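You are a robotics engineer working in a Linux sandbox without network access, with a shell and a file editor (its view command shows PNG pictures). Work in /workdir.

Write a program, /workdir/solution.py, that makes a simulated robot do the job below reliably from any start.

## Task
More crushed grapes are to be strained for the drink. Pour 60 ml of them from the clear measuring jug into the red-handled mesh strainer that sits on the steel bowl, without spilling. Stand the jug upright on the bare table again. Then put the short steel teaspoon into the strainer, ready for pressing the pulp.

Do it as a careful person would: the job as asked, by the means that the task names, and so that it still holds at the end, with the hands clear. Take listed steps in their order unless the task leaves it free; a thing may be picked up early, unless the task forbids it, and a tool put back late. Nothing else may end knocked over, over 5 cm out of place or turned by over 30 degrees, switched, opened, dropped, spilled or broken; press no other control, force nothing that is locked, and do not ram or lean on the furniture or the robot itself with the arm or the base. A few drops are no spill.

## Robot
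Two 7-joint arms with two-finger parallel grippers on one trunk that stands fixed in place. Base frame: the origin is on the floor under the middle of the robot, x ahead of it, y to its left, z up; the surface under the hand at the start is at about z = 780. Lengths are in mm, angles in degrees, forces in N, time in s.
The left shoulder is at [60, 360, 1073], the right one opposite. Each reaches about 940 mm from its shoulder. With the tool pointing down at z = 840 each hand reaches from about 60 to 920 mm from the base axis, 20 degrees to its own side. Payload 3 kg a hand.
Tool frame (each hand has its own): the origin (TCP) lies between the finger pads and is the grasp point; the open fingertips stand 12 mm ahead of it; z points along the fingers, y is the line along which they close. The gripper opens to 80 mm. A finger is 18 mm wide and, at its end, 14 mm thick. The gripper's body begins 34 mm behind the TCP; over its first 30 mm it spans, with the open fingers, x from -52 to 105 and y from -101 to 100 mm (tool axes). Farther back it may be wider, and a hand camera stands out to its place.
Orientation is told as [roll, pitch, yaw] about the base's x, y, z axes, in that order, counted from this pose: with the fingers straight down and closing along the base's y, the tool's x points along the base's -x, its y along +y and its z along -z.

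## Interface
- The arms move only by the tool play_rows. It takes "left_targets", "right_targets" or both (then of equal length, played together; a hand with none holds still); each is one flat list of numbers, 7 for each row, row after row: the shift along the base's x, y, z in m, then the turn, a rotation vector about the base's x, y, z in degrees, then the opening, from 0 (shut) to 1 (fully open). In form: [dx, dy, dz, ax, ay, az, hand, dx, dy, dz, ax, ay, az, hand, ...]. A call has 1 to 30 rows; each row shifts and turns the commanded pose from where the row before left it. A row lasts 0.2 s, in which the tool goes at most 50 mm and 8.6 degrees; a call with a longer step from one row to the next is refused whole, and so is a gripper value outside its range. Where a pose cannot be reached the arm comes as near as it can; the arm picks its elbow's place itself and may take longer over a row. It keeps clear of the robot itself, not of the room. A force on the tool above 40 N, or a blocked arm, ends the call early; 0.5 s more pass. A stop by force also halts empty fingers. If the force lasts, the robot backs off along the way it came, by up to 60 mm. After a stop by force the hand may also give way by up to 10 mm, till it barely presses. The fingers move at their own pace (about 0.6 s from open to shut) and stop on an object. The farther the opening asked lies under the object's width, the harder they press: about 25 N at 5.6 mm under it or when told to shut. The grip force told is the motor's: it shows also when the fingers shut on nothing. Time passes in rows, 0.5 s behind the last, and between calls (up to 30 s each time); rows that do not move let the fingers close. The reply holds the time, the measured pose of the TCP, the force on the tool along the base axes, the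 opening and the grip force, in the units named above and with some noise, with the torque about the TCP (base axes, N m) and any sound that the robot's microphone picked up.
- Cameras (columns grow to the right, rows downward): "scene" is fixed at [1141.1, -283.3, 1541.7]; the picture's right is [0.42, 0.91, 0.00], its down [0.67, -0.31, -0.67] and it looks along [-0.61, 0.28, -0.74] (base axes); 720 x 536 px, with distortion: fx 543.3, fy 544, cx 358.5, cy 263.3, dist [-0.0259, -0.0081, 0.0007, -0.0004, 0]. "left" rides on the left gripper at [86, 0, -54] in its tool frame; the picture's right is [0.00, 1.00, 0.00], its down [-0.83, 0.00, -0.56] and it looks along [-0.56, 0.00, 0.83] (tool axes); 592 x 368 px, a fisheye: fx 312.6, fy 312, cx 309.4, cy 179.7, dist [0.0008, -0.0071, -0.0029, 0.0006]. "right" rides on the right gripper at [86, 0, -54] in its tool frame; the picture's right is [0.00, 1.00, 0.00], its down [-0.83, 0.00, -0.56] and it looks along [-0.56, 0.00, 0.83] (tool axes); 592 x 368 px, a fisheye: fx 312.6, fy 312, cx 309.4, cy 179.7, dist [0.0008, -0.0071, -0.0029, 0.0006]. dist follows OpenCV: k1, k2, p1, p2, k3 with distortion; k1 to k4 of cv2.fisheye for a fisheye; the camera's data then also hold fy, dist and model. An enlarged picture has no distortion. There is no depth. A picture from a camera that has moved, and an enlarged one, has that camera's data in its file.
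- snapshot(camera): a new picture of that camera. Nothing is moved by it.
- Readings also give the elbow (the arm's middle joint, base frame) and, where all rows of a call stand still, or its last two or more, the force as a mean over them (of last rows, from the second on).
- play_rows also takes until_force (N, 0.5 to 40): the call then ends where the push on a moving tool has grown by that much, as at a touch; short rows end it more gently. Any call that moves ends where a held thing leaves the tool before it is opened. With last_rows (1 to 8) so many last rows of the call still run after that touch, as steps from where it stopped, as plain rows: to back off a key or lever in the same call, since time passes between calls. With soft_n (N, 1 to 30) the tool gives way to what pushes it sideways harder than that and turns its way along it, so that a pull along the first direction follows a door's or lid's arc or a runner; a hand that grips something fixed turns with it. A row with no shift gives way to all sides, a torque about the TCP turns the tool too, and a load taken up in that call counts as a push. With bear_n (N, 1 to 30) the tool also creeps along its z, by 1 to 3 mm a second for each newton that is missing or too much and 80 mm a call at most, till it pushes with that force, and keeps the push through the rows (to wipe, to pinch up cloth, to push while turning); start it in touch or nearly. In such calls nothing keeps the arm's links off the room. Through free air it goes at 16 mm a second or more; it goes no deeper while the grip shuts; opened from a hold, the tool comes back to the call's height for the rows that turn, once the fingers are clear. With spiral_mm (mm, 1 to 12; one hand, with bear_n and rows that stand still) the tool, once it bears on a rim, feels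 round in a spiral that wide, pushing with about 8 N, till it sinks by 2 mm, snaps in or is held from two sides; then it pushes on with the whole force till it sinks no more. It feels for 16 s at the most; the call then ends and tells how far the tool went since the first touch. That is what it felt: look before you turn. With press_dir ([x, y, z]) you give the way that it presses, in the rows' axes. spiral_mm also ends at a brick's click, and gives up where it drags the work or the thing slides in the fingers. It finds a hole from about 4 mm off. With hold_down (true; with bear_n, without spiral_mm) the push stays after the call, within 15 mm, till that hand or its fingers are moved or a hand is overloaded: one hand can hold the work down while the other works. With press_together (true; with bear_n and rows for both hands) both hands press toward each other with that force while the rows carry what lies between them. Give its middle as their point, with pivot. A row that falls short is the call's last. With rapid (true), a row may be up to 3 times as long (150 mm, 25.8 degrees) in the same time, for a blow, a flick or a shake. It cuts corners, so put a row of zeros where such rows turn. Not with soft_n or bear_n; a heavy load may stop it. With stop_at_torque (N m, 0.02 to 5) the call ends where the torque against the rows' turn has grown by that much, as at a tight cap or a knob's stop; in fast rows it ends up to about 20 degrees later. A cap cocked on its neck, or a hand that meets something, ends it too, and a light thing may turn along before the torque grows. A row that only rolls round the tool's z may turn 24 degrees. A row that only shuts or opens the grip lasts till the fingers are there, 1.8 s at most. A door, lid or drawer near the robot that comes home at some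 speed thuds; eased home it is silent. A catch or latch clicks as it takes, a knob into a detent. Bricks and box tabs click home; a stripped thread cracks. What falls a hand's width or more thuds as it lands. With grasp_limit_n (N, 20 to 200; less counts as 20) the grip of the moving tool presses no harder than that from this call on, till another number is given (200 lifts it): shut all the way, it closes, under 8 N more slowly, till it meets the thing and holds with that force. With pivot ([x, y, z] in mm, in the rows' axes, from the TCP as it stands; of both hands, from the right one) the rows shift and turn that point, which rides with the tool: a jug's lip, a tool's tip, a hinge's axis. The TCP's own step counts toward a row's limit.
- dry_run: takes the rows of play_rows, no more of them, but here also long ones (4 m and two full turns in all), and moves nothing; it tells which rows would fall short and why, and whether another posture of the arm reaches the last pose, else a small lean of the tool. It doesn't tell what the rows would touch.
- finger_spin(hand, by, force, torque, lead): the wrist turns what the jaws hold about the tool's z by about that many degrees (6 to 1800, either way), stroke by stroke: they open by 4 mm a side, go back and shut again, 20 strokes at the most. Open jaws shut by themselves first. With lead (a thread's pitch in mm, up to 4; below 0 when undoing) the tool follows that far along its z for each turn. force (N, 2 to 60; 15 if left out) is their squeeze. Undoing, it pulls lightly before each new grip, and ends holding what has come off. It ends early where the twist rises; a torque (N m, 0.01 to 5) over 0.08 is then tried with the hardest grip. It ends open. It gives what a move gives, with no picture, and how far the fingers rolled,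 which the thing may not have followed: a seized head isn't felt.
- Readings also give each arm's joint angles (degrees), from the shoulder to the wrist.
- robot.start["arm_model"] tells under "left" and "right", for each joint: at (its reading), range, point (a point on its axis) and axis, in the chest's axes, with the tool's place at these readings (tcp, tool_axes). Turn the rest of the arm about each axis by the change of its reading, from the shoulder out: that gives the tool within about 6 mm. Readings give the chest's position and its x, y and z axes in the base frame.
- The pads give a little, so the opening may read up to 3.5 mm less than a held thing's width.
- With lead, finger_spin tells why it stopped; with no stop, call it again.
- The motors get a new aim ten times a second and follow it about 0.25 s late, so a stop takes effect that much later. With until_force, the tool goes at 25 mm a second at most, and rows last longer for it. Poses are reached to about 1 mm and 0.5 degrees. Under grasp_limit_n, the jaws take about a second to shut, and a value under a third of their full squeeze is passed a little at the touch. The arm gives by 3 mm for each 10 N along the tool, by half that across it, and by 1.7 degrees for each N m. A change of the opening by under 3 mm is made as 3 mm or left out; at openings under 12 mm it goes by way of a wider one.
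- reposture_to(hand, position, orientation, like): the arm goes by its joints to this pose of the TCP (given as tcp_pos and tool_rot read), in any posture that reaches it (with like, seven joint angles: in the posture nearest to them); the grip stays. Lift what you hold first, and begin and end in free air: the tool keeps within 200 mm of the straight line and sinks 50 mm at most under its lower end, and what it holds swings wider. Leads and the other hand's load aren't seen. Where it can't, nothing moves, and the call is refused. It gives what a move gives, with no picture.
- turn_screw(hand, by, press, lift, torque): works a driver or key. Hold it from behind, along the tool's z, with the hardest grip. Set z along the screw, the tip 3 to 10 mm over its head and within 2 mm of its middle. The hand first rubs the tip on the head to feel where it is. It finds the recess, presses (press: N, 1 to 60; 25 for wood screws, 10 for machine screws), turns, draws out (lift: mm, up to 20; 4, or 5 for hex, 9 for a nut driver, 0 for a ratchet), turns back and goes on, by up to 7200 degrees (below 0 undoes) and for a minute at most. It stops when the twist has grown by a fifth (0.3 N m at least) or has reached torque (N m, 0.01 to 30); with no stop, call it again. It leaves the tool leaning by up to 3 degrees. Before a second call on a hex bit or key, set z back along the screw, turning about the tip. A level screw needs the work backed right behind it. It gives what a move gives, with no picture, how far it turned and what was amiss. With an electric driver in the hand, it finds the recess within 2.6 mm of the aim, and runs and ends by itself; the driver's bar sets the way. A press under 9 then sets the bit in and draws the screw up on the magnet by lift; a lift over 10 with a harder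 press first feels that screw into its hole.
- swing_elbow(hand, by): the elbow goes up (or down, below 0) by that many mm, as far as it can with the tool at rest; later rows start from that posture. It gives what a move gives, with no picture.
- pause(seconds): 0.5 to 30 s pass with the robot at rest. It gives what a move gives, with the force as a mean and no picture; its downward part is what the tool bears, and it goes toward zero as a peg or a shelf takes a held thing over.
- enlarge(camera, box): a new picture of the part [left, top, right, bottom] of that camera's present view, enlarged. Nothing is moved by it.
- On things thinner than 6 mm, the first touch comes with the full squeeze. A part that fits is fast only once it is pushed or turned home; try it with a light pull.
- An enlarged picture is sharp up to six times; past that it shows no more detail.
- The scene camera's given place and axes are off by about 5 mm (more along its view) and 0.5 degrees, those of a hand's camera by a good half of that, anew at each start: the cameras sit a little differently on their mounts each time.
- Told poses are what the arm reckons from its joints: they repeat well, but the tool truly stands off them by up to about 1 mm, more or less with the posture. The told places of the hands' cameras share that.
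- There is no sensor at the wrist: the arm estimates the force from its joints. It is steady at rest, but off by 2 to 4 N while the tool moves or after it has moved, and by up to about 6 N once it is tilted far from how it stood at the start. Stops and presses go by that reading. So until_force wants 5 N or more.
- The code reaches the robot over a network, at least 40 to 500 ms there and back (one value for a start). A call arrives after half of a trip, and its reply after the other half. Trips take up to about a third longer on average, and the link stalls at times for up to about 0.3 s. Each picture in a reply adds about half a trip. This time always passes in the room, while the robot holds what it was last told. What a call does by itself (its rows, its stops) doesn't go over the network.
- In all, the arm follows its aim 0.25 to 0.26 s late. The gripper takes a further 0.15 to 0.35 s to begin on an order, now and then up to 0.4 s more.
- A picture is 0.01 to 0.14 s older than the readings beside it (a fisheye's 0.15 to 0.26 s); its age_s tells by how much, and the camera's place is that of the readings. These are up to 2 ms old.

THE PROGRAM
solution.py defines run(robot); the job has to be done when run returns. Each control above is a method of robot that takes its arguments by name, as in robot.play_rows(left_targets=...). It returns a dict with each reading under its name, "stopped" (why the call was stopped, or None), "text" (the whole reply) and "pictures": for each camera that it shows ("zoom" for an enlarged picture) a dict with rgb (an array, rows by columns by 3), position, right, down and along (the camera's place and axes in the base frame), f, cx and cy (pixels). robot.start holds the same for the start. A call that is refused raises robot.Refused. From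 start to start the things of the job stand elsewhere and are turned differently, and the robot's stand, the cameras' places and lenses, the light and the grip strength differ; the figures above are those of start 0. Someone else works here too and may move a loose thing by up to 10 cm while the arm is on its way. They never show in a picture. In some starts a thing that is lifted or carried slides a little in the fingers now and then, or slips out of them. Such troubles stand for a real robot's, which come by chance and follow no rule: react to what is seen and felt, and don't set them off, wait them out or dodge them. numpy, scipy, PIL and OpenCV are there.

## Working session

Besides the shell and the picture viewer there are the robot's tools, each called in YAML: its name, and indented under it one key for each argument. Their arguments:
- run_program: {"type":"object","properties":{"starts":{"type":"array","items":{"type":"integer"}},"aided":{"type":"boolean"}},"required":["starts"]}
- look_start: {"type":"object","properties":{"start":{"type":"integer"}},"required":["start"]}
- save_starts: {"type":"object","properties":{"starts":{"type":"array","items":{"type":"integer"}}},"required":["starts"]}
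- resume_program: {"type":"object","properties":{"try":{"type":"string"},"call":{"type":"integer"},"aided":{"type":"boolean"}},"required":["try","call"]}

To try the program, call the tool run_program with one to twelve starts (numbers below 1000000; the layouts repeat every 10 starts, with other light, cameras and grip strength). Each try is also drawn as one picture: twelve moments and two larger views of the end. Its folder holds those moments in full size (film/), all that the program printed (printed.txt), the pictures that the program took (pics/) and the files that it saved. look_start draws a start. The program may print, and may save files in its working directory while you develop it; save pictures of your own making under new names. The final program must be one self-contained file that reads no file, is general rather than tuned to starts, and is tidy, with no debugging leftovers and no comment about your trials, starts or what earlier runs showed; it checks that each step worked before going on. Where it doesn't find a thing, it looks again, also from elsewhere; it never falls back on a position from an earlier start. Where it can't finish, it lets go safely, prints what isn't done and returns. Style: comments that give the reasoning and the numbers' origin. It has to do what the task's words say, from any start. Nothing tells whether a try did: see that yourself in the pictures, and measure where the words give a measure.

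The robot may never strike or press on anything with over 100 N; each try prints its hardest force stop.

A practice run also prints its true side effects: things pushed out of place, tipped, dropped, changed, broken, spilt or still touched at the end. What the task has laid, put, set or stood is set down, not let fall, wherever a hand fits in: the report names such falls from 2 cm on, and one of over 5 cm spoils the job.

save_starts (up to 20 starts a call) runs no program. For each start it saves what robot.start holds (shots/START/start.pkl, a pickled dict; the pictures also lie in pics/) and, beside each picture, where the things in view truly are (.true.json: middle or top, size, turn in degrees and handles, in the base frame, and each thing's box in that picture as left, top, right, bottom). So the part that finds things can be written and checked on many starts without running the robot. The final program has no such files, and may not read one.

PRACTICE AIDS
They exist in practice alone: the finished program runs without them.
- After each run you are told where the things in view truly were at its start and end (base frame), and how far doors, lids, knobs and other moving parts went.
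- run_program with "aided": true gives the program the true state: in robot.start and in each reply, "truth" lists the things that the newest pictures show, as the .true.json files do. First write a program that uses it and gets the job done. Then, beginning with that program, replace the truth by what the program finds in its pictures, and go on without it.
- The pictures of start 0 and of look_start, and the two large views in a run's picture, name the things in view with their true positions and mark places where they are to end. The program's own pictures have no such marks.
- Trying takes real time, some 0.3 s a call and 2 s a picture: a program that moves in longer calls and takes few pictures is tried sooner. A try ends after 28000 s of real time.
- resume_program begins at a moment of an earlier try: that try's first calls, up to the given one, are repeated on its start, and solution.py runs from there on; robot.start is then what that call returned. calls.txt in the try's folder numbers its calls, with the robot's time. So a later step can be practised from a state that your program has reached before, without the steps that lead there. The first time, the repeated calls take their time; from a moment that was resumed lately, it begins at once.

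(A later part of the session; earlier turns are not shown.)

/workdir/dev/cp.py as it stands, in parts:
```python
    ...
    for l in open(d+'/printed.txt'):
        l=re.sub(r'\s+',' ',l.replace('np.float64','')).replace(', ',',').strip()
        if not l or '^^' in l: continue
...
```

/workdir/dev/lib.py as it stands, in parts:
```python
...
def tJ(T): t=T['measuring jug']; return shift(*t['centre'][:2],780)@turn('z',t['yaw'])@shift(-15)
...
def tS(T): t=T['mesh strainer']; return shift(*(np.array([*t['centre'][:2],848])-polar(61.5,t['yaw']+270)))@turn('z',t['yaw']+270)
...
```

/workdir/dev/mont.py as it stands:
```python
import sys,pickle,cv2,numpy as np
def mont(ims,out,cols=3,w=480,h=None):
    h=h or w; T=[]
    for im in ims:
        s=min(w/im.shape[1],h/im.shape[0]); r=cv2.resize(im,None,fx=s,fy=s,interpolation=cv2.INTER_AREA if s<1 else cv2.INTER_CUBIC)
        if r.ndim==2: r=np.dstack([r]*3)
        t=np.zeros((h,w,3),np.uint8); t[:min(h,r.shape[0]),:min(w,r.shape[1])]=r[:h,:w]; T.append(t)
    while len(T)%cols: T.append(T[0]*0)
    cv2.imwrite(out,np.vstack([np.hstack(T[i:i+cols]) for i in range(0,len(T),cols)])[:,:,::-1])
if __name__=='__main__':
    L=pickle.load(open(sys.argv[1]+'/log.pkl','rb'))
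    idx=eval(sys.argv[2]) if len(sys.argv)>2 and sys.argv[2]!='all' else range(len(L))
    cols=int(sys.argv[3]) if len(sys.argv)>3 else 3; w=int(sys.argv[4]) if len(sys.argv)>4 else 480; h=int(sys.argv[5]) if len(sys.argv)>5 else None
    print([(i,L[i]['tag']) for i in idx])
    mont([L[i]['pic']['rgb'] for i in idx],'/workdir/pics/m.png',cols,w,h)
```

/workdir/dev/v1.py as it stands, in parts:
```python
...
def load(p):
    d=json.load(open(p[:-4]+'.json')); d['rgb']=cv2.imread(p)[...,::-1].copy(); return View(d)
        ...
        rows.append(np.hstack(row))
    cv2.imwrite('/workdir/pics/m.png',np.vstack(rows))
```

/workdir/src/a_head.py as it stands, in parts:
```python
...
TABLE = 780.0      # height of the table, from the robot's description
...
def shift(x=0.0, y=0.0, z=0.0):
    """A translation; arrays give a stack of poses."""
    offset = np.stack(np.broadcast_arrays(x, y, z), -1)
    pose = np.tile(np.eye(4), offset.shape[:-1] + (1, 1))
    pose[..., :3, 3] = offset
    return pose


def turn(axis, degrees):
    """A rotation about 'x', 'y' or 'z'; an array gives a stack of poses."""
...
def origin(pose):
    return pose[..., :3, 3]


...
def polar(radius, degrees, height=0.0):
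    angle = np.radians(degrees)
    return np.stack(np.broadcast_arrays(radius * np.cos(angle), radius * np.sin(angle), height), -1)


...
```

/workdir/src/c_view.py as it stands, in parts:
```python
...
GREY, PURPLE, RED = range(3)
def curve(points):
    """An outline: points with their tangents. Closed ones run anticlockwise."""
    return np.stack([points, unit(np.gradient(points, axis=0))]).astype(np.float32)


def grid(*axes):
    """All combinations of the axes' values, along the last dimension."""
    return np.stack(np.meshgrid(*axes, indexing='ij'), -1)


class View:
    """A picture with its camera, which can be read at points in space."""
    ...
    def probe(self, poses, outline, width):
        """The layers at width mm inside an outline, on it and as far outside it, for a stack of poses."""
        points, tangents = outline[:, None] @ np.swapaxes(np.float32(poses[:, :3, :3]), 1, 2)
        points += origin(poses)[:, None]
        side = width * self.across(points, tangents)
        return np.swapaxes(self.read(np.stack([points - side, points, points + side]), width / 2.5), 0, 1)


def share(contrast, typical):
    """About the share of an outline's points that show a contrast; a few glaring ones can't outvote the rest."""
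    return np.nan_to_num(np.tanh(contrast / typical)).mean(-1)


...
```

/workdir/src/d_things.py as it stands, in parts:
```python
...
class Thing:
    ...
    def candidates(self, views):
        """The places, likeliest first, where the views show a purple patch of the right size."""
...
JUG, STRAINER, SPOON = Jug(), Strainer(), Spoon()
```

resume_program:
  try: "026_start201"
  call: 124

```text
start 201: the program crashed; ended at 1019 s after 312 calls; force stops 0; side effects: none; picture: runs/031_start201/film.png
truly, at the start (base frame, mm): measuring jug middle [510.0, 398.0, 852.0], turned 161.0 degrees; mesh strainer middle [793.0, 121.0, 830.0], turned -112.0 degrees; dark wooden table top [870.0, 100.0, 780.0], turned -90.0 degrees; teaspoon middle [436.0, -189.0, 784.0], turned -92.0 degrees; ice cube middle [714.0, -239.0, 792.0], turned -104.0 degrees; ice cube middle [703.0, -267.0, 792.0], turned 148.0 degrees; ice cube middle [740.0, -217.0, 792.0], turned 102.0 degrees; ice cube middle [716.0, -302.0, 792.0], turned 147.0 degrees; ice dish middle [745.0, -265.0, 798.0], turned -90.0 degrees; ice cube middle [756.0, -246.0, 792.0], turned 146.0 degrees; ice cube middle [745.0, -278.0, 792.0], turned 132.0 degrees; ice cube middle [751.0, -311.0, 792.0], turned -140.0 degrees; black grape middle [724.0, 440.0, 791.0], turned -83.0 degrees; ice cube middle [790.0, -251.0, 792.0], turned 3.0 degrees; black grape middle [715.0, 464.0, 790.0], turned -174.0 degrees; ice cube middle [783.0, -290.0, 792.0], turned -3.0 degrees
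truly, at the end (base frame, mm): measuring jug middle [513.0, 402.0, 852.0], turned 163.0 degrees; mesh strainer middle [792.0, 121.0, 830.0], turned -112.0 degrees; teaspoon middle [809.0, 89.0, 841.0], turned -169.0 degrees; steel bowl middle [844.0, 98.0, 812.0], turned -90.0 degrees; pineapple print placemat middle [848.0, 100.0, 781.0], its own corners [[668.0, 360.0, 781.0], [668.0, -160.0, 781.0], [1028.0, -160.0, 781.0], [1028.0, 360.0, 781.0]], 100% lying open; black grape middle [724.0, 440.0, 791.0], turned -83.0 degrees; black grape middle [756.0, 435.0, 791.0], turned 39.0 degrees; black grape middle [715.0, 464.0, 790.0], turned -174.0 degrees; black grape middle [794.0, 431.0, 791.0], turned -145.0 degrees; black grape middle [786.0, 453.0, 790.0], turned -62.0 degrees; black grape middle [757.0, 468.0, 791.0], turned 119.0 degrees; grape dish middle [760.0, 475.0, 798.0], turned -90.0 degrees; black grape middle [710.0, 491.0, 791.0], turned 67.0 degrees; black grape middle [780.0, 481.0, 791.0], turned -44.0 degrees; black grape middle [807.0, 469.0, 790.0], turned 50.0 degrees; black grape middle [755.0, 495.0, 790.0], turned -19.0 degrees
truly, parts that move: kitchen scale tare button slides from 0 (shut) to 2 (open) mm: -0 at the start, -0 to -0 on the way, -0 at the end; right table drawer slides from 0 (shut) to 320 (open) mm: 0 at the start, 0 to 0 on the way, 0 at the end
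Setback: the jug is not where it was.
Setback: the jug is not where it was.
Setback: the jug is not where it was.
Setback: the jug is not where it was.
Setback: the jug is not where it was.
Traceback (most recent call last):
  File "solution.py", line 1173, in run
    persist(robot,first,5,job.let_go)
    ~~~~~~~^^^^^^^^^^^^^^^^^^^^^^^^^^
  File "solution.py", line 1135, in persist
    raise Impasse(f'{tries} tries failed')
<run_path>.Impasse: 5 tries failed
```

resume_program:
  try: "026_start203"
  call: 5

```text
start 203: the program ran to its end; ended at 66 s after 28 calls; force stops 0; side effects: none; picture: runs/032_start203/film.png
truly, at the start (base frame, mm): measuring jug middle [486.0, 443.0, 852.0], turned 144.0 degrees; mesh strainer middle [743.0, 121.0, 830.0], turned -112.0 degrees; dark wooden table top [820.0, 100.0, 780.0], turned -90.0 degrees; teaspoon middle [461.0, -33.0, 784.0], turned -88.0 degrees; black grape middle [660.0, 491.0, 791.0], turned 67.0 degrees; black grape middle [665.0, 464.0, 790.0], turned -174.0 degrees; black grape middle [674.0, 440.0, 791.0], turned -83.0 degrees; black grape middle [678.0, 507.0, 790.0], turned 144.0 degrees; black grape middle [706.0, 435.0, 791.0], turned 39.0 degrees; black grape middle [707.0, 468.0, 791.0], turned 119.0 degrees; grape dish middle [710.0, 475.0, 798.0], turned -90.0 degrees; black grape middle [705.0, 495.0, 790.0], turned -19.0 degrees; black grape middle [700.0, 521.0, 790.0], turned 12.0 degrees; black grape middle [730.0, 481.0, 791.0], turned -44.0 degrees; black grape middle [736.0, 453.0, 790.0], turned -62.0 degrees; black grape middle [744.0, 431.0, 791.0], turned -145.0 degrees
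truly, at the end (base frame, mm): measuring jug middle [739.0, 710.0, 870.0], turned -82.0 degrees; mesh strainer middle [743.0, 121.0, 830.0], turned -112.0 degrees; dark wooden table top [820.0, 100.0, 780.0], turned -90.0 degrees; teaspoon middle [461.0, -33.0, 784.0], turned -88.0 degrees; kitchen scale tare button middle [644.0, 665.0, 799.0], slid to -0.0 (shut 0.0, open 2.0); kitchen scale middle [730.0, 720.0, 789.0], turned -90.0 degrees; black grape middle [678.0, 507.0, 790.0], turned 144.0 degrees; black grape middle [660.0, 491.0, 791.0], turned 67.0 degrees; black grape middle [700.0, 521.0, 790.0], turned 12.0 degrees; black grape middle [705.0, 495.0, 790.0], turned -19.0 degrees; black grape middle [732.0, 517.0, 791.0], turned -5.0 degrees; black grape middle [665.0, 464.0, 790.0], turned -174.0 degrees; grape dish middle [710.0, 475.0, 798.0], turned -90.0 degrees; black grape middle [707.0, 468.0, 791.0], turned 119.0 degrees; black grape middle [730.0, 481.0, 791.0], turned -44.0 degrees; black grape middle [674.0, 440.0, 791.0], turned -83.0 degrees
truly, parts that move: kitchen scale tare button slides from 0 (shut) to 2 (open) mm: -0 at the start, -0 to -0 on the way, -0 at the end; left table drawer slides from 0 (shut) to 320 (open) mm: 0 at the start, 0 to 0 on the way, 0 at the end
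```

resume_program:
  try: "026_start203"
  call: 128

```text
start 203: the program crashed; ended at 447 s after 98 calls; force stops 0; side effects: none; picture: runs/033_start203/film.png
truly, at the start (base frame, mm): measuring jug middle [486.0, 443.0, 852.0], turned 144.0 degrees; mesh strainer middle [743.0, 121.0, 830.0], turned -112.0 degrees; dark wooden table top [820.0, 100.0, 780.0], turned -90.0 degrees; teaspoon middle [461.0, -33.0, 784.0], turned -88.0 degrees; black grape middle [660.0, 491.0, 791.0], turned 67.0 degrees; black grape middle [665.0, 464.0, 790.0], turned -174.0 degrees; black grape middle [674.0, 440.0, 791.0], turned -83.0 degrees; black grape middle [678.0, 507.0, 790.0], turned 144.0 degrees; black grape middle [706.0, 435.0, 791.0], turned 39.0 degrees; black grape middle [707.0, 468.0, 791.0], turned 119.0 degrees; grape dish middle [710.0, 475.0, 798.0], turned -90.0 degrees; black grape middle [705.0, 495.0, 790.0], turned -19.0 degrees; black grape middle [700.0, 521.0, 790.0], turned 12.0 degrees; black grape middle [730.0, 481.0, 791.0], turned -44.0 degrees; black grape middle [736.0, 453.0, 790.0], turned -62.0 degrees; black grape middle [744.0, 431.0, 791.0], turned -145.0 degrees
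truly, at the end (base frame, mm): measuring jug middle [486.0, 444.0, 852.0], turned 144.0 degrees; mesh strainer middle [742.0, 121.0, 830.0], turned -112.0 degrees; teaspoon middle [768.0, 97.0, 841.0], turned -170.0 degrees; ice cube middle [653.0, -267.0, 792.0], turned 148.0 degrees; ice cube middle [664.0, -239.0, 792.0], turned -104.0 degrees; ice cube middle [666.0, -302.0, 792.0], turned 147.0 degrees; ice cube middle [690.0, -217.0, 792.0], turned 102.0 degrees; ice dish middle [695.0, -265.0, 798.0], turned -90.0 degrees; ice cube middle [695.0, -278.0, 792.0], turned 132.0 degrees; ice cube middle [706.0, -246.0, 792.0], turned 146.0 degrees; right table drawer middle [557.0, -210.0, 679.0], slid to 0.0 (shut 0.0, open 320.0); ice cube middle [701.0, -311.0, 792.0], turned -140.0 degrees
truly, parts that move: kitchen scale tare button slides from 0 (shut) to 2 (open) mm: -0 at the start, -0 to -0 on the way, -0 at the end; right table drawer slides from 0 (shut) to 320 (open) mm: 0 at the start, 0 to 0 on the way, 0 at the end
Traceback (most recent call last):
  File "solution.py", line 1173, in run
    persist(robot,first,5,job.let_go)
    ~~~~~~~^^^^^^^^^^^^^^^^^^^^^^^^^^
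  File "solution.py", line 1132, in persist
    return step()
  File "solution.py", line 1161, in first
    room,grasp,h=job.plan_pour(k.find(JUG))
                               ~~~~~~^^^^^
  File "solution.py", line 629, in find
    raise Impasse(f'the {thing.name} is nowhere to be seen')
<run_path>.Impasse: the jug is nowhere to be seen
```

```bash
cd /workdir && cp dev/final_v1.py solution.py && cat > dev/tl.py <<'E'
import glob,cv2,numpy as np,sys
def tile(p,w,h):
    im=cv2.imread(p); s=min(w/im.shape[1],h/im.shape[0]); im=cv2.resize(im,None,fx=s,fy=s,interpolation=cv2.INTER_AREA)
    t=np.zeros((h,w,3),np.uint8); t[:im.shape[0],:im.shape[1]]=im[:h,:w]
    cv2.putText(t,p.split('runs/')[-1].replace('_start','_').replace('pics/',''),(4,18),0,0.5,(0,0,255),1); return t
def sheet(sel,n,w,h):
    T=[tile(p,w,h) for p in sel]
    while len(T)%n:T.append(T[0]*0)
    cv2.imwrite('/workdir/pics/m.png',np.vstack([np.hstack(T[i:i+n]) for i in range(0,len(T),n)]))
E
python - <<'E'
import sys; sys.path.insert(0,'/workdir/dev')
from tl import *
A=sorted(glob.glob('/workdir/runs/031_start201/pics/*.png')); B=sorted(glob.glob('/workdir/runs/033_start203/pics/*.png'))
print([a.split('/')[-1][:-4] for a in A[:60]]); print([a.split('/')[-1][:-4] for a in B[:40]])
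sheet(sorted(glob.glob('/workdir/runs/0[23][0-9]_start20*/w.png')),4,300,260)
E
```

```text
['153_left', '154_right', '155_scene', '158_left', '159_right', '160_scene', '161_zoom', '162_zoom', '163_zoom', '164_zoom', '165_zoom', '167_zoom', '168_scene', '169_zoom', '170_zoom', '171_zoom', '172_zoom', '174_zoom', '175_zoom', '176_zoom', '177_zoom', '179_scene', '180_zoom', '181_zoom', '182_zoom', '183_zoom', '184_zoom', '185_zoom', '186_zoom', '188_zoom', '189_zoom', '190_zoom', '191_zoom', '192_zoom', '193_zoom', '194_zoom', '195_zoom', '199_left', '200_right', '201_scene', '202_zoom', '203_zoom', '204_scene', '205_zoom', '206_zoom', '207_zoom', '208_zoom', '209_zoom', '211_zoom', '212_zoom', '213_zoom', '214_zoom', '215_zoom', '216_zoom', '217_zoom', '218_zoom', '219_zoom', '221_zoom', '222_zoom', '223_zoom']
['156_left', '157_right', '158_scene', '161_left', '162_right', '163_scene', '164_zoom', '165_zoom', '166_zoom', '167_zoom', '169_zoom', '170_left', '171_zoom', '173_zoom', '174_zoom', '175_zoom', '177_zoom', '178_right', '179_zoom', '181_zoom', '182_zoom', '183_zoom', '184_zoom', '186_zoom', '187_zoom', '188_zoom', '189_zoom', '190_zoom', '191_zoom', '192_zoom', '194_zoom', '195_zoom', '196_zoom', '197_zoom', '198_zoom', '199_zoom', '200_zoom', '204_left', '205_right', '206_scene']
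```

View /workdir/pics/m.png

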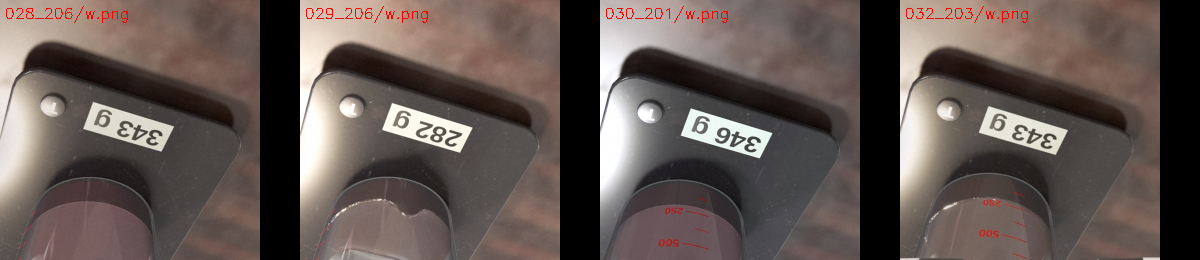

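```bash
cd /workdir && python - <<'E'
import sys; sys.path.insert(0,'/workdir/dev')
from tl import *
a='/workdir/runs/031_start201/pics/'; b='/workdir/runs/033_start203/pics/'
sheet([a+'158_left.png',a+'159_right.png',a+'160_scene.png',b+'161_left.png',b+'162_right.png',b+'163_scene.png'],3,592,400)
E
```

```text
(no output)
```

View /workdir/pics/m.png

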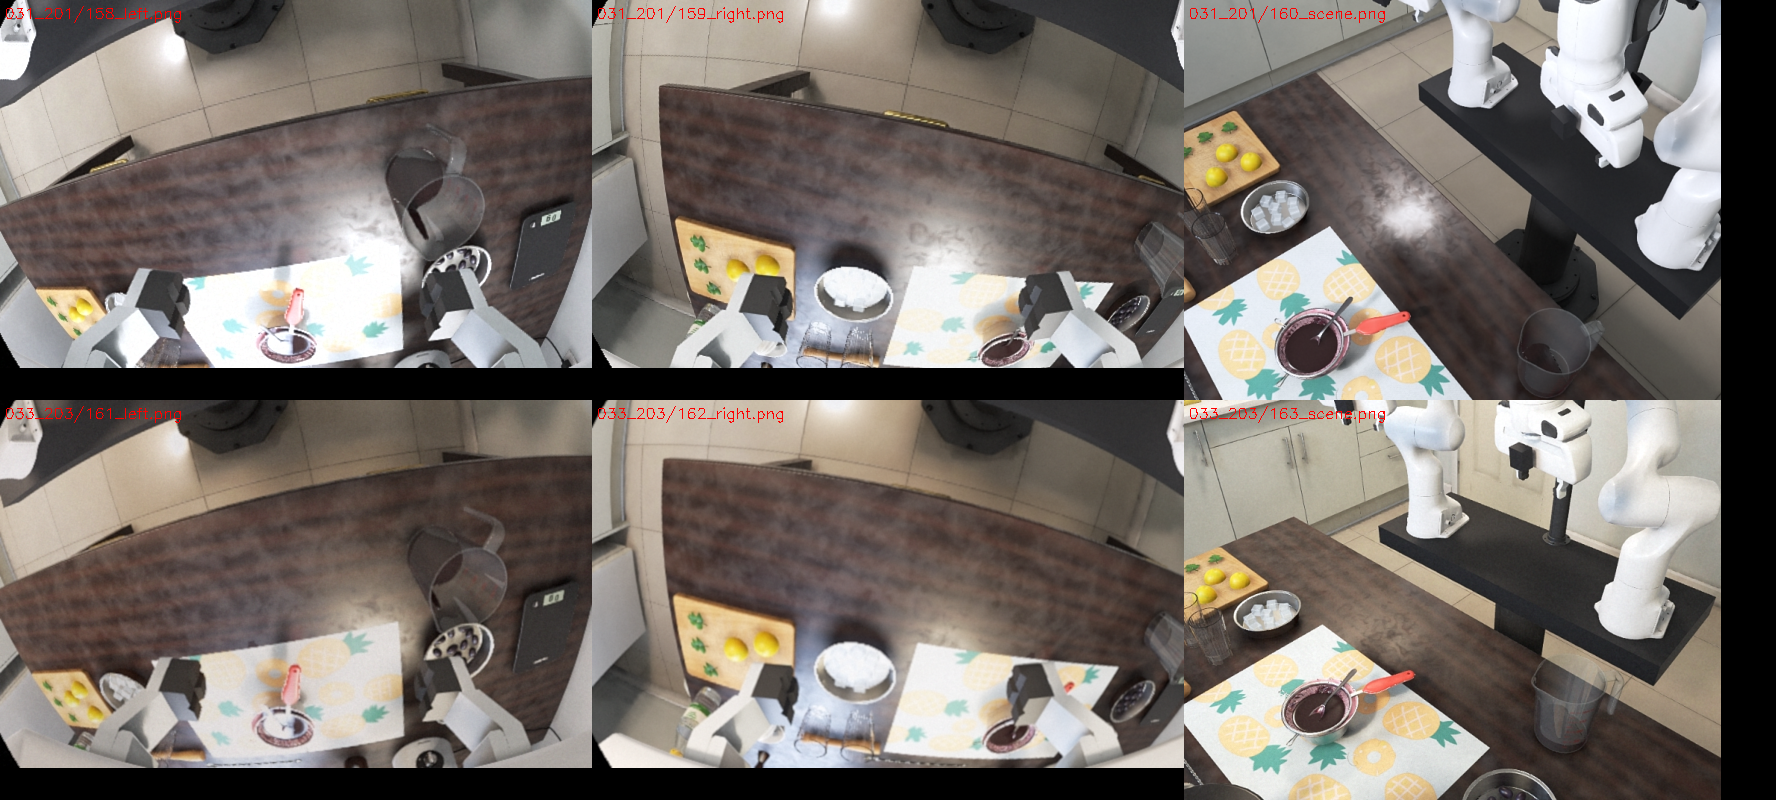

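```bash
cd /workdir && python - <<'E'
import sys,json; sys.path.insert(0,'/workdir/dev')
from tl import *
A=sorted(glob.glob('/workdir/runs/031_start201/pics/*.png'))
last=None; idx=[]
for i,p in enumerate(A):
    d=json.load(open(p[:-4]+'.json'))
    if d['position'][2]<1100: print(i,p.split('/')[-1],np.round(d['position'])); idx.append(i)
sheet(A[idx[0]-19:idx[0]+1]+[A[i] for i in idx[1:5]],6,290,250)
E
```

```text
61 227_zoom.png [ 739.  238. 1058.]
116 294_zoom.png [ 739.  237. 1060.]
171 361_zoom.png [ 728.  242. 1061.]
226 428_zoom.png [ 727.  241. 1059.]
272 483_zoom.png [ 727.  243. 1061.]
```

View /workdir/pics/m.png

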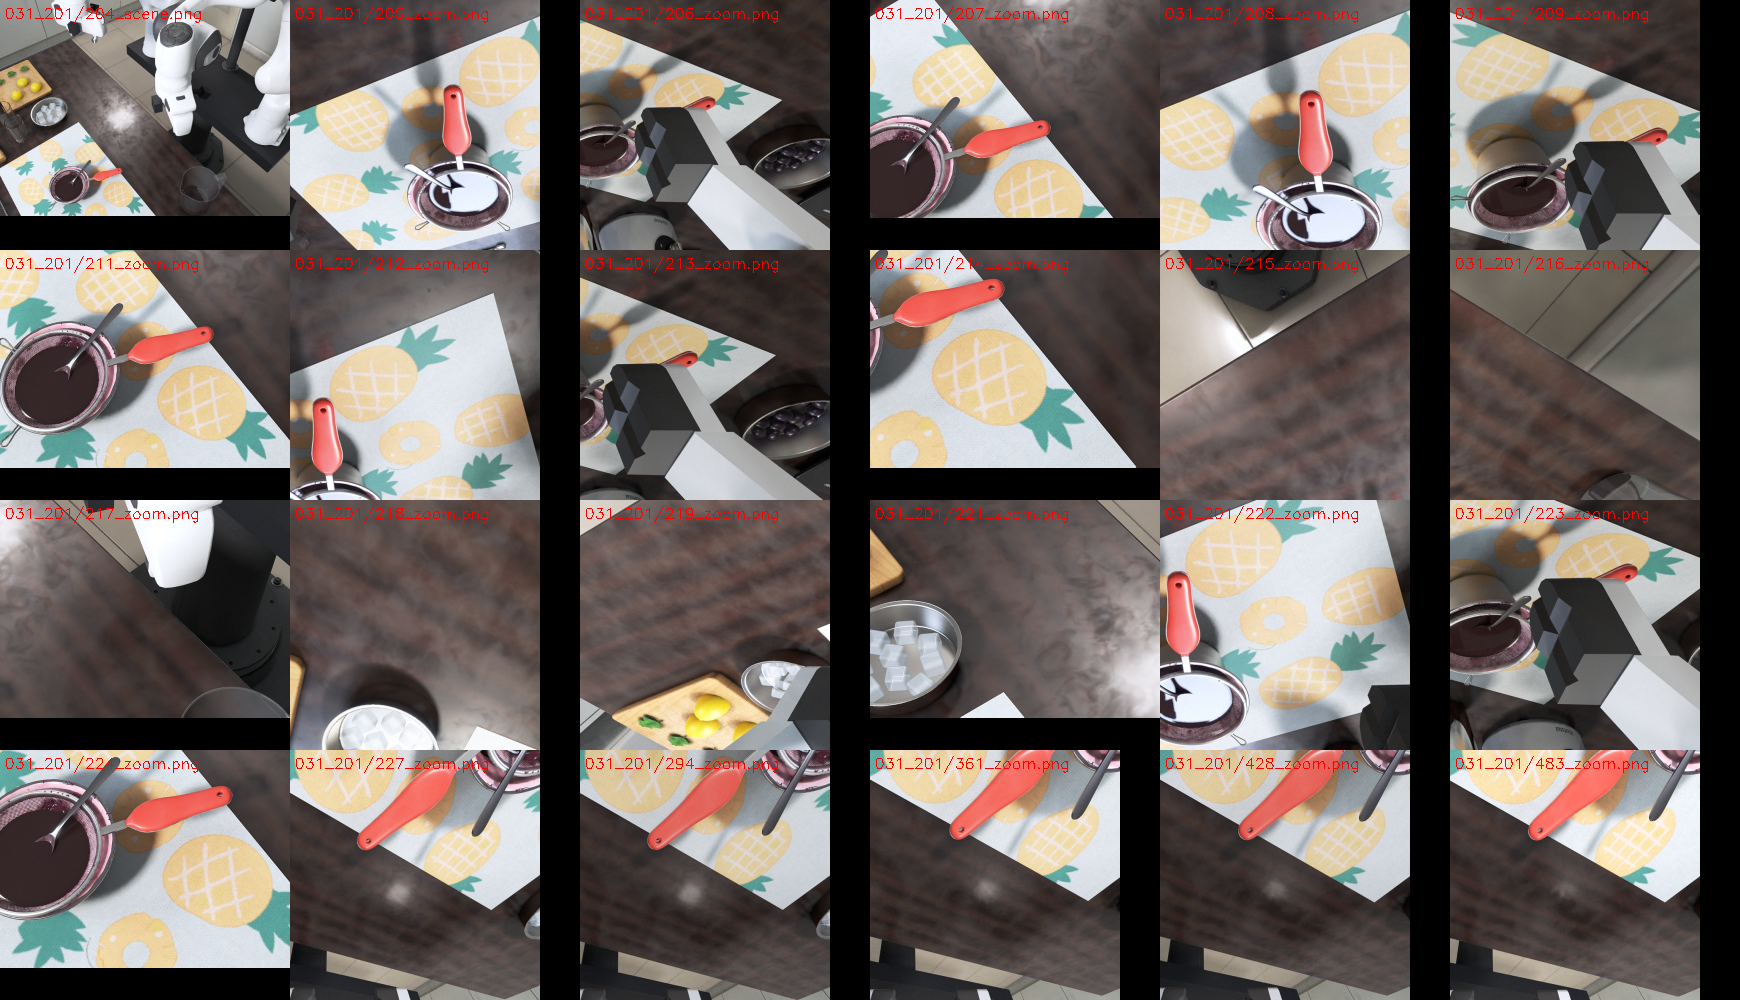

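```bash
cd /workdir && nproc && cat dev/lib.py | head -40 && cat dev/ed.py && ls runs | cut -c1-3 | uniq -c | tr '\n' ' ' && cat > dev/v2.py <<'E'
# collect survey triples
from v1 import *
import pickle,os
out=[]
for d in sorted(glob.glob('/workdir/runs/0*')):
    P=sorted(glob.glob(d+'/pics/*.png'),key=lambda p:int(p.split('/')[-1].split('_')[0]))
    n=[p.split('_')[-1][:-4] for p in P]
    for i in range(len(P)-2):
        if n[i:i+3]==['left','right','scene'] and not P[i].split('/')[-1].startswith('000'):
            a,b=[np.array(json.load(open(p[:-4]+'.json'))['position']) for p in P[i:i+2]]
            if norm(a-b*[1,-1,1])<15: out.append((d.split('/')[-1],P[i:i+3],a.round(-1)))
import collections
print(len(out)); print(collections.Counter((o[0][:3],tuple(o[2])) for o in out))
pickle.dump(out,open('/workdir/dev/triples.pkl','wb'))
E
cd dev && python v2.py | sed 's/np.float64//g'
```

```text
2
import pickle,time,sys,json,glob,os
sys.path.insert(0,'/workdir/dev')
from mont import mont
for f in sorted(glob.glob('/workdir/src/[a-x]_*.py')): exec(compile(open(f).read(),f,'exec'))
np.set_printoptions(suppress=True,linewidth=170,legacy='1.25')
def draw(v,sets,s=2,rad=1):
    im=cv2.resize(v.picture['rgb'],None,fx=s,fy=s,interpolation=cv2.INTER_CUBIC)
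    for Q,c in zip(sets,[(0,255,0),(255,255,0),(0,255,255),(255,0,255)]*9):
        for u in v.pixels(Q.reshape(-1,3)):
            if abs(u).max()<9000: cv2.circle(im,tuple(int(x) for x in np.round((u+.5)*s-.5)),rad,c,-1)
    return im
def logs(*pre):
    for d in sorted(sum((glob.glob('/workdir/runs/'+p+'*') for p in pre),[])):
        if os.path.exists(d+'/log.pkl'): yield d[14:],pickle.load(open(d+'/log.pkl','rb'))
def tJ(T): t=T['measuring jug']; return shift(*t['centre'][:2],780)@turn('z',t['yaw'])@shift(-15)
def tQ(T): t=T['teaspoon']; return shift(*t['centre'][:2],780)@turn('z',t['yaw'])@shift(-45)
def tS(T): t=T['mesh strainer']; return shift(*(np.array([*t['centre'][:2],848])-polar(61.5,t['yaw']+270)))@turn('z',t['yaw']+270)
def shot(i):
    T={}
    for k in (i%10,i%10+10):
      for c in ['scene','left','right']:
        for t in json.load(open(f'/workdir/shots/{k}/pics/000_{c}.true.json'))['things']: T[t['name']]=t
    return pickle.load(open(f'/workdir/shots/{i}/start.pkl','rb')),T
def err(A,B):
    d=inv(B)@A; return np.r_[origin(d),bearing(d[:3,0])].round(1)
carry=transform
def sub(f,a,b):
    import glob
    p=glob.glob('/workdir/src/'+f+'_*.py')[0] if len(f)==1 else f; s=open(p).read(); assert s.count(a)==1,(f,a,s.count(a)); open(p,'w').write(s.replace(a,b))
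def cut(f,a,b,new):
    import glob
    p=glob.glob('/workdir/src/'+f+'_*.py')[0] if len(f)==1 else f; s=open(p).read(); i=s.index(a); j=s.index(b,i) if b else len(s); open(p,'w').write(s[:i]+new+s[j:])
      1 002       1 003       1 004       1 005       1 006       1 007       1 008       1 009       1 010       1 011       1 012       1 013       6 014       8 015       2 016       4 017       1 018       4 019       6 020       3 021      12 022       8 023       8 024       4 025      10 026       1 027       1 028       1 029       1 030       1 031       1 032       1 033 98
Counter({('024', ((290.0), (260.0), (1260.0))): 11, ('026', ((290.0), (260.0), (1260.0))): 10, ('021', ((290.0), (260.0), (1260.0))): 9, ('016', ((290.0), (260.0), (1260.0))): 8, ('025', ((290.0), (260.0), (1260.0))): 7, ('014', ((350.0), (290.0), (1210.0))): 6, ('020', ((290.0), (260.0), (1260.0))): 5, ('031', ((290.0), (260.0), (1260.0))): 4, ('031', ((450.0), (280.0), (1180.0))): 4, ('017', ((290.0), (260.0), (1260.0))): 3, ('019', ((290.0), (260.0), (1260.0))): 3, ('019', ((290.0), (260.0), (1250.0))): 2, ('028', ((290.0), (260.0), (1260.0))): 2, ('030', ((290.0), (260.0), (1260.0))): 2, ('032', ((290.0), (260.0), (1260.0))): 2, ('013', ((350.0), (290.0), (1210.0))): 1, ('016', ((290.0), (270.0), (1260.0))): 1, ('017', ((290.0), (260.0), (1250.0))): 1, ('019', ((300.0), (260.0), (1250.0))): 1, ('020', ((290.0), (260.0), (1250.0))): 1, ('020', ((290.0), (270.0), (1250.0))): 1, ('021', ((290.0), (260.0), (1250.0))): 1, ('021', ((450.0), (270.0), (1180.0))): 1, ('021', ((320.0), (280.0), (1140.0))): 1, ('024', ((450.0), (280.0), (1180.0))): 1, ('025', ((290.0), (260.0), (1250.0))): 1, ('029', ((360.0), (490.0), (1220.0))): 1, ('029', ((290.0), (260.0), (1260.0))): 1, ('031', ((360.0), (490.0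), (1220.0))): 1, ('031', ((450.0), (270.0), (1180.0))): 1, ('031', ((290.0), (260.0), (1250.0))): 1, ('033', ((360.0), (490.0), (1220.0))): 1, ('033', ((290.0), (260.0), (1260.0))): 1, ('033', ((450.0), (280.0), (1180.0))): 1, ('033', ((320.0), (280.0), (1140.0))): 1})
```

```bash
cd /workdir/dev && cat hook.py && cat > v3.py <<'E'
from lib import *
def load(p):
    d=json.load(open(p[:-4]+'.json')); d['rgb']=cv2.imread(p)[...,::-1].copy(); return d
TR=pickle.load(open('triples.pkl','rb'))
K={200:(516,4,-24),201:(510,398,161),202:(473,144,-142),203:(486,443,144),204:(466,187,-101),205:(486,173,11),206:(386,79,73),207:(398,407,153),208:(411,384,-52),209:(452,318,50)}
SS={200:(793,21),201:(793,121),202:(743,71),203:(743,121),204:(743,71),205:(743,71),206:(693,71),207:(693,71),208:(693,71),209:(743,71)}
out=[];cache={}
for name,P,a in TR:
    if a[1]>400: continue
    pics=[load(p) for p in P]; s=int(name.split('start')[1]); J=None
    if s in K:
        J=shift(*K[s][:2],780)@turn('z',K[s][2])@shift(-15); S=tS({'mesh strainer':{'centre':SS[s],'yaw':-112}})
    else:
        f='/workdir/runs/'+name+'/log.pkl'
        if not os.path.exists(f): continue
        if name not in cache: cache={name:pickle.load(open(f,'rb'))}
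        for e in cache[name]:
            if 'pic' in e and e['pic']['rgb'].shape==pics[2]['rgb'].shape and (e['pic']['rgb']==pics[2]['rgb']).all():
                T=e.get('truth') or e.get('T')
                try: J=tJ(T); S=tS(T)
                except Exception as x: print(name,'no truth',x)
                if J is not None and abs(T['measuring jug']['centre'][2]-852)>4: J=None
    if J is not None: out.append((name,P[0].split('/')[-1],pics,J,S))
print(len(out)); pickle.dump(out,open('triples2.pkl','wb'))
E
python v3.py
```

```text
# ---- practice hook
import pickle,sys,traceback,time
_LOG=[]; _T={}; _J=[]
def _tp(th):
    t=_T.get({'jug':'measuring jug','teaspoon':'teaspoon','strainer':'mesh strainer'}[th.name])
    if not t: return None
    if th is JUG: return shift(*t['centre'][:2],780)@turn('z',t['yaw'])@shift(-15)
    if th is SPOON: return shift(*t['centre'][:2],780)@turn('z',t['yaw'])@shift(-45)
    return shift(*(np.array([*t['centre'][:2],848])-polar(61.5,t['yaw']+270)))@turn('z',t['yaw']+270)
def _who(): return '.'.join(f.name for f in traceback.extract_stack() if hasattr(Job,f.name) or hasattr(Kitchen,f.name) or hasattr(HeldJug,f.name) or f.name=='level')
def _p(*a): print('#%.0f'%_J[0].readings['time'],*a)
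class _R:
    def __init__(s,r): s.r=r; s.start=r.start; s.Refused=r.Refused; s.note(r.start)
    def note(s,r):
        t=r.get('truth') or []; t=t.get('things',t) if isinstance(t,dict) else t
        _T.update({x['name']:x for x in t if x['name'] in ('measuring jug','mesh strainer','teaspoon')})
    def __getattr__(s,n):
        def f(**k):
            r=getattr(s.r,n)(**k); s.note(r)
            if n in('snapshot','enlarge'):
                kind='zoom' if n=='enlarge' else k['camera']
                _LOG.append(dict(tag=_who(),cam=k['camera'],kind=kind,pic=r['pictures'][kind],truth=dict(_T),time=_J[0].readings['time'],pose={a.name:a.pose for a in _J[0].arms}))
            elif r.get('stopped'):
                h='left' if 'left_targets' in k else 'right'; _p('stop',_who(),r['stopped'][:70],r[h+'_tcp_pos'],r[h+'_ft_force'],r[h+'_gripper_width'])
            return r
        return f
def _wrap(c,n,after):
    o=getattr(c,n)
    def f(s,*a,**k):
        r=o(s,*a,**k); after(s,r,*a); return r
    setattr(c,n,f)
def _xy(P): return np.r_[origin(P)[:2],bearing(P[:3,0])].round().astype(int).tolist()
def _fit(s,r,*a):
    t=_tp(s); _LOG[-1]['fit']=(s.name,a[1],r); _p('fit',len(_LOG)-1,s.name,_LOG[-1]['cam'],'%.2f'%r[0],_xy(r[1]),'' if t is None else 'err %s'%_xy(inv(t)@r[1]))
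_wrap(Thing,'fit',_fit)
_wrap(Job,'__init__',lambda s,r,*a:_J.append(s))
_wrap(HeldJug,'_match',lambda s,r,*a:_p('match',len(_LOG)-1,'%.2f'%r[0],r[1].round().astype(int).tolist(),s.arm.width))
_wrap(HeldSpoon,'track',lambda s,r:_p('spoon slide',(origin(s.grasp-s.first_grasp)).round(1),s.arm.width))
_wrap(Gauge,'__init__',lambda s,r,*a:_p('gauge',s.centre.round(1)))
_wrap(Gauge,'read',lambda s,r,*a:print('#%.1f level'%_J[0].readings['time'],'%.1f'%np.degrees(np.arccos((_J[0].left.pose@inv(_J[0].load.grasp))[2,2])),r and round(r,1),'%.2f'%_CL[-1]))
_wrap(Spoon,'neck_score',lambda s,r,*a:_p('neck',len(_LOG)-1,_LOG[-1]['cam'],'%.2f'%r))
_wrap(Job,'plan_pour',lambda s,r,*a:_p('plan_pour room %.0f z %.0f heading %.0f'%(r[0],r[1][2,3],r[2])))
_wrap(Job,'plan_spoon',lambda s,r:_p('plan_spoon',r[0].name,round(r[2])))
_wrap(Kitchen,'bare_places',lambda s,r,*a:_p('bare',origin(r[0]-a[0]).round()))
def _short(s,r,path,*a):
    m,d=map(norm,difference(s.pose,path[-1]))
    if not r and (m>4 or d>2): _p('short',_who(),s.name,round(m),round(d),np.round(s.readings[s.name+'_joint angles']).astype(int).tolist())
_wrap(Arm,'play',_short)
_CL=[]; _gf=gaussian_filter1d
def gaussian_filter1d(g,s):
    b,a=r=_gf(g,s); _CL.append((a-b)[(a-1.3*b).argmax()]); return r
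_run=run
def run(robot):
    t0=time.time()
    try: _main(_R(robot))
    except Exception: print(traceback.format_exc())
    finally: pickle.dump(_LOG,open('log.pkl','wb')); _p('real',round(time.time()-t0),'pics',len(_LOG)); print(' '*2500)
_main=_run
92
```

```bash
cd /workdir/dev && cat > v4.py <<'E'
from lib import *
D=pickle.load(open('triples2.pkl','rb'))
def rimmaps(views,cell=3,width=4,step=12):
    plane=grid(np.arange(200,1000,cell),np.arange(-650,700,cell),TABLE)[:,:,0]
    ring=curve(polar(59,np.arange(0,360,step),JUG.TOP)); M=[]
    for view in views:
        rows=[]
        for part in np.array_split(plane.reshape(-1,3),40):
            one,on,other=view.probe(shift(*part.T),ring,width); r=2*on-one-other
            rows.append(share(r[GREY]-r[RED],0.15))
        M.append(np.concatenate(rows).reshape(plane.shape[:2]))
    return plane,M
out=[]
for name,n,pics,J,S in D:
    views=[View(p) for p in pics]; t=time.time()
    plane,M=rimmaps(views); t=time.time()-t
    c=JUG.candidates(views); c=c[norm((c-origin(S))[:,:2],axis=1)>105]
    k=np.flatnonzero(abs(c-origin(J)).max(1)<26)
    d=norm(plane-origin(J),axis=-1)
    print(name,n,'purple rank',k[:1],' '.join('%.2f/%.2f'%(m[d<25].max(),m[d>40].max()) for m in M),'%.1fs'%t,flush=True)
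    out.append(np.float16(M))
pickle.dump((plane,out),open('rimmaps.pkl','wb'))
E
python v4.py
```

```text
013_start0 003_left.png purple rank [0] 0.42/0.44 0.49/0.56 0.50/0.56 2.2s
014_start1 003_left.png purple rank [0] 0.75/0.56 0.51/0.46 0.42/0.62 2.3s
014_start16 003_left.png purple rank [0] 0.63/0.45 0.72/0.59 0.69/0.62 2.2s
014_start2 003_left.png purple rank [0] 0.66/0.54 0.62/0.71 0.59/0.55 2.1s
014_start3 003_left.png purple rank [0] 0.76/0.58 0.20/0.68 0.58/0.51 2.5s
014_start5 003_left.png purple rank [0] 0.73/0.51 0.56/0.75 0.59/0.55 2.1s
014_start8 003_left.png purple rank [0] 0.67/0.53 0.17/0.62 0.71/0.63 2.3s
016_start107 003_left.png purple rank [0] 0.83/0.77 0.00/0.89 0.54/0.52 2.2s
016_start108 003_left.png purple rank [0] 0.88/0.70 0.00/0.78 0.55/0.71 1.9s
016_start108 024_left.png purple rank [0] 0.88/0.77 0.00/0.80 0.57/0.72 2.4s
016_start108 042_left.png purple rank [0] 0.91/0.73 0.00/0.82 0.56/0.72 2.4s
016_start108 061_left.png purple rank [0] 0.88/0.72 0.00/0.69 0.56/0.72 2.6s
016_start108 080_left.png purple rank [0] 0.90/0.76 0.00/0.53 0.57/0.72 2.7s
016_start108 098_left.png purple rank [0] 0.89/0.85 0.00/0.74 0.56/0.72 2.6s
016_start108 115_left.png purple rank [0] 0.90/0.75 0.00/0.79 0.56/0.71 2.6s
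016_start108 132_left.png purple rank [0] 0.91/0.73 0.00/0.75 0.58/0.72 2.5s
017_start118 003_left.png purple rank [0] 0.85/0.93 0.00/0.93 0.37/0.66 2.5s
017_start124 003_left.png purple rank [0] 0.52/0.60 0.66/0.89 0.60/0.55 2.5s
017_start126 003_left.png purple rank [0] 0.69/0.59 0.40/0.62 0.75/0.45 2.4s
017_start129 003_left.png purple rank [0] 0.60/0.62 0.34/0.78 0.52/0.81 3.2s
019_start118 003_left.png purple rank [0] 0.85/0.93 0.00/0.93 0.37/0.66 3.0s
019_start124 003_left.png purple rank [0] 0.51/0.60 0.64/0.89 0.60/0.55 2.4s
019_start124 075_left.png purple rank [0] 0.48/0.59 0.63/0.86 0.61/0.55 2.7s
019_start124 092_left.png purple rank [0] 0.46/0.61 0.64/0.89 0.60/0.55 2.6s
019_start126 003_left.png purple rank [0] 0.69/0.59 0.40/0.62 0.75/0.45 2.5s
019_start129 003_left.png purple rank [0] 0.56/0.62 0.34/0.91 0.51/0.81 2.4s
020_start130 003_left.png purple rank [0] 0.45/0.69 0.46/0.74 0.30/0.59 2.5s
020_start131 003_left.png purple rank [0] 0.53/0.68 0.24/0.80 0.78/0.57 2.4s
020_start131 151_left.png purple rank [] 0.50/0.72 0.26/0.81 0.76/0.56 2.4s
020_start132 003_left.png purple rank [0] 0.52/0.59 0.66/0.91 0.69/0.49 2.4s
020_start133 003_left.png purple rank [0] 0.74/0.70 0.17/0.65 0.22/0.50 2.4s
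020_start135 003_left.png purple rank [0] 0.57/0.62 0.62/0.70 0.55/0.50 2.0s
020_start137 003_left.png purple rank [0] 0.83/0.59 0.00/0.64 0.23/0.58 2.4s
021_start130 003_left.png purple rank [0] 0.41/0.58 0.47/0.73 0.29/0.59 2.3s
021_start132 003_left.png purple rank [0] 0.51/0.62 0.65/0.90 0.69/0.49 2.2s
021_start132 021_left.png purple rank [0] 0.51/0.64 0.66/0.95 0.68/0.48 2.0s
021_start149 003_left.png purple rank [0] 0.58/0.68 0.31/0.81 0.44/0.60 2.4s
021_start149 020_left.png purple rank [0] 0.59/0.67 0.30/0.89 0.42/0.59 2.1s
021_start149 430_left.png purple rank [] 0.59/0.69 0.21/0.91 0.55/0.55 2.2s
021_start149 457_left.png purple rank [] 0.62/0.70 0.22/0.82 0.54/0.56 2.4s
021_start149 486_left.png purple rank [] 0.60/0.67 0.21/0.86 0.54/0.56 2.6s
021_start149 519_left.png purple rank [] 0.60/0.68 0.20/0.89 0.55/0.57 2.8s
024_start0 003_left.png purple rank [0] 0.49/0.68 0.43/0.72 0.51/0.55 2.6s
024_start0 078_left.png purple rank [] 0.24/0.65 0.33/0.62 0.85/0.56 2.6s
024_start0 092_left.png purple rank [3] 0.25/0.55 0.43/0.53 0.86/0.56 2.4s
024_start1 003_left.png purple rank [0] 0.54/0.67 0.27/0.78 0.42/0.61 2.6s
024_start118 003_left.png purple rank [0] 0.85/0.90 0.00/0.91 0.37/0.66 1.8s
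024_start132 003_left.png purple rank [0] 0.52/0.62 0.67/0.94 0.69/0.49 1.9s
024_start149 003_left.png purple rank [0] 0.57/0.68 0.31/0.87 0.44/0.59 2.0s
024_start3 003_left.png purple rank [0] 0.79/0.72 0.17/0.91 0.58/0.50 2.3s
024_start4 003_left.png purple rank [0] 0.58/0.63 0.72/0.70 0.59/0.60 2.6s
024_start7 003_left.png purple rank [0] 0.77/0.70 0.00/0.70 0.18/0.54 2.1s
024_start7 116_left.png purple rank [0] 0.78/0.75 0.14/0.79 0.31/0.55 2.0s
024_start7 356_left.png purple rank [7] 0.80/0.71 0.00/0.70 0.26/0.60 2.6s
025_start10 003_left.png purple rank [0] 0.51/0.62 0.63/0.68 0.37/0.90 2.8s
025_start11 003_left.png purple rank [0] 0.67/0.71 0.26/0.75 0.40/0.57 2.7s
025_start126 003_left.png purple rank [0] 0.71/0.62 0.41/0.62 0.75/0.45 2.0s
025_start126 206_left.png purple rank [0] 0.75/0.60 0.52/0.62 0.71/0.45 2.8s
025_start126 234_left.png purple rank [0] 0.77/0.60 0.51/0.58 0.72/0.45 2.7s
025_start126 262_left.png purple rank [0] 0.78/0.58 0.52/0.58 0.71/0.46 2.3s
025_start126 290_left.png purple rank [0] 0.73/0.61 0.52/0.52 0.72/0.46 2.7s
025_start135 003_left.png purple rank [0] 0.60/0.62 0.66/0.71 0.55/0.50 2.3s
026_start200 003_left.png purple rank [0] 0.55/0.61 0.62/0.71 0.39/0.57 2.4s
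026_start201 003_left.png purple rank [0] 0.62/0.70 0.29/0.70 0.79/0.57 2.1s
026_start202 003_left.png purple rank [0] 0.47/0.68 0.67/0.73 0.42/0.57 2.5s
026_start203 003_left.png purple rank [0] 0.62/0.61 0.15/0.54 0.38/0.55 2.1s
026_start204 003_left.png purple rank [0] 0.63/0.71 0.68/0.78 0.67/0.54 2.6s
026_start205 003_left.png purple rank [0] 0.59/0.69 0.65/0.71 0.59/0.60 2.1s
026_start206 003_left.png purple rank [0] 0.82/0.64 0.67/0.64 0.74/0.52 2.6s
026_start207 003_left.png purple rank [0] 0.79/0.62 0.00/0.66 0.46/0.75 2.5s
026_start208 003_left.png purple rank [0] 0.90/0.75 0.00/0.69 0.75/0.56 2.4s
026_start209 003_left.png purple rank [0] 0.53/0.65 0.35/0.71 0.53/0.46 2.8s
028_start206 007_left.png purple rank [0] 0.80/0.62 0.68/0.71 0.73/0.52 2.8s
028_start206 012_left.png purple rank [0] 0.78/0.65 0.67/0.76 0.75/0.51 2.5s
029_start206 164_left.png purple rank [0] 0.79/0.60 0.69/0.77 0.70/0.57 2.5s
030_start201 007_left.png purple rank [0] 0.63/0.75 0.28/0.70 0.79/0.57 2.7s
030_start201 012_left.png purple rank [0] 0.57/0.75 0.28/0.68 0.79/0.57 2.3s
031_start201 158_left.png purple rank [5] 0.38/0.70 0.31/0.73 0.80/0.58 2.4s
031_start201 199_left.png purple rank [] 0.60/0.50 0.15/0.73 0.79/0.58 2.4s
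031_start201 233_left.png purple rank [] 0.38/0.75 0.29/0.65 0.81/0.58 2.2s
031_start201 270_left.png purple rank [] 0.60/0.52 0.17/0.74 0.81/0.58 2.3s
031_start201 300_left.png purple rank [] 0.42/0.80 0.29/0.79 0.80/0.58 2.5s
031_start201 337_left.png purple rank [] 0.58/0.50 0.17/0.69 0.81/0.58 2.3s
031_start201 366_left.png purple rank [] 0.40/0.79 0.30/0.71 0.80/0.58 2.3s
031_start201 404_left.png purple rank [] 0.59/0.50 0.16/0.74 0.82/0.58 2.5s
031_start201 433_left.png purple rank [] 0.40/0.76 0.31/0.71 0.79/0.58 2.7s
031_start201 468_left.png purple rank [] 0.60/0.52 0.17/0.73 0.82/0.58 2.7s
032_start203 007_left.png purple rank [0] 0.64/0.60 0.16/0.53 0.38/0.53 2.3s
032_start203 012_left.png purple rank [0] 0.66/0.64 0.15/0.54 0.40/0.53 2.7s
033_start203 161_left.png purple rank [6] 0.62/0.56 0.20/0.51 0.47/0.53 2.6s
033_start203 204_left.png purple rank [9] 0.35/0.62 0.00/0.46 0.45/0.59 2.0s
033_start203 243_left.png purple rank [6] 0.50/0.46 0.05/0.54 0.44/0.53 2.5s
```

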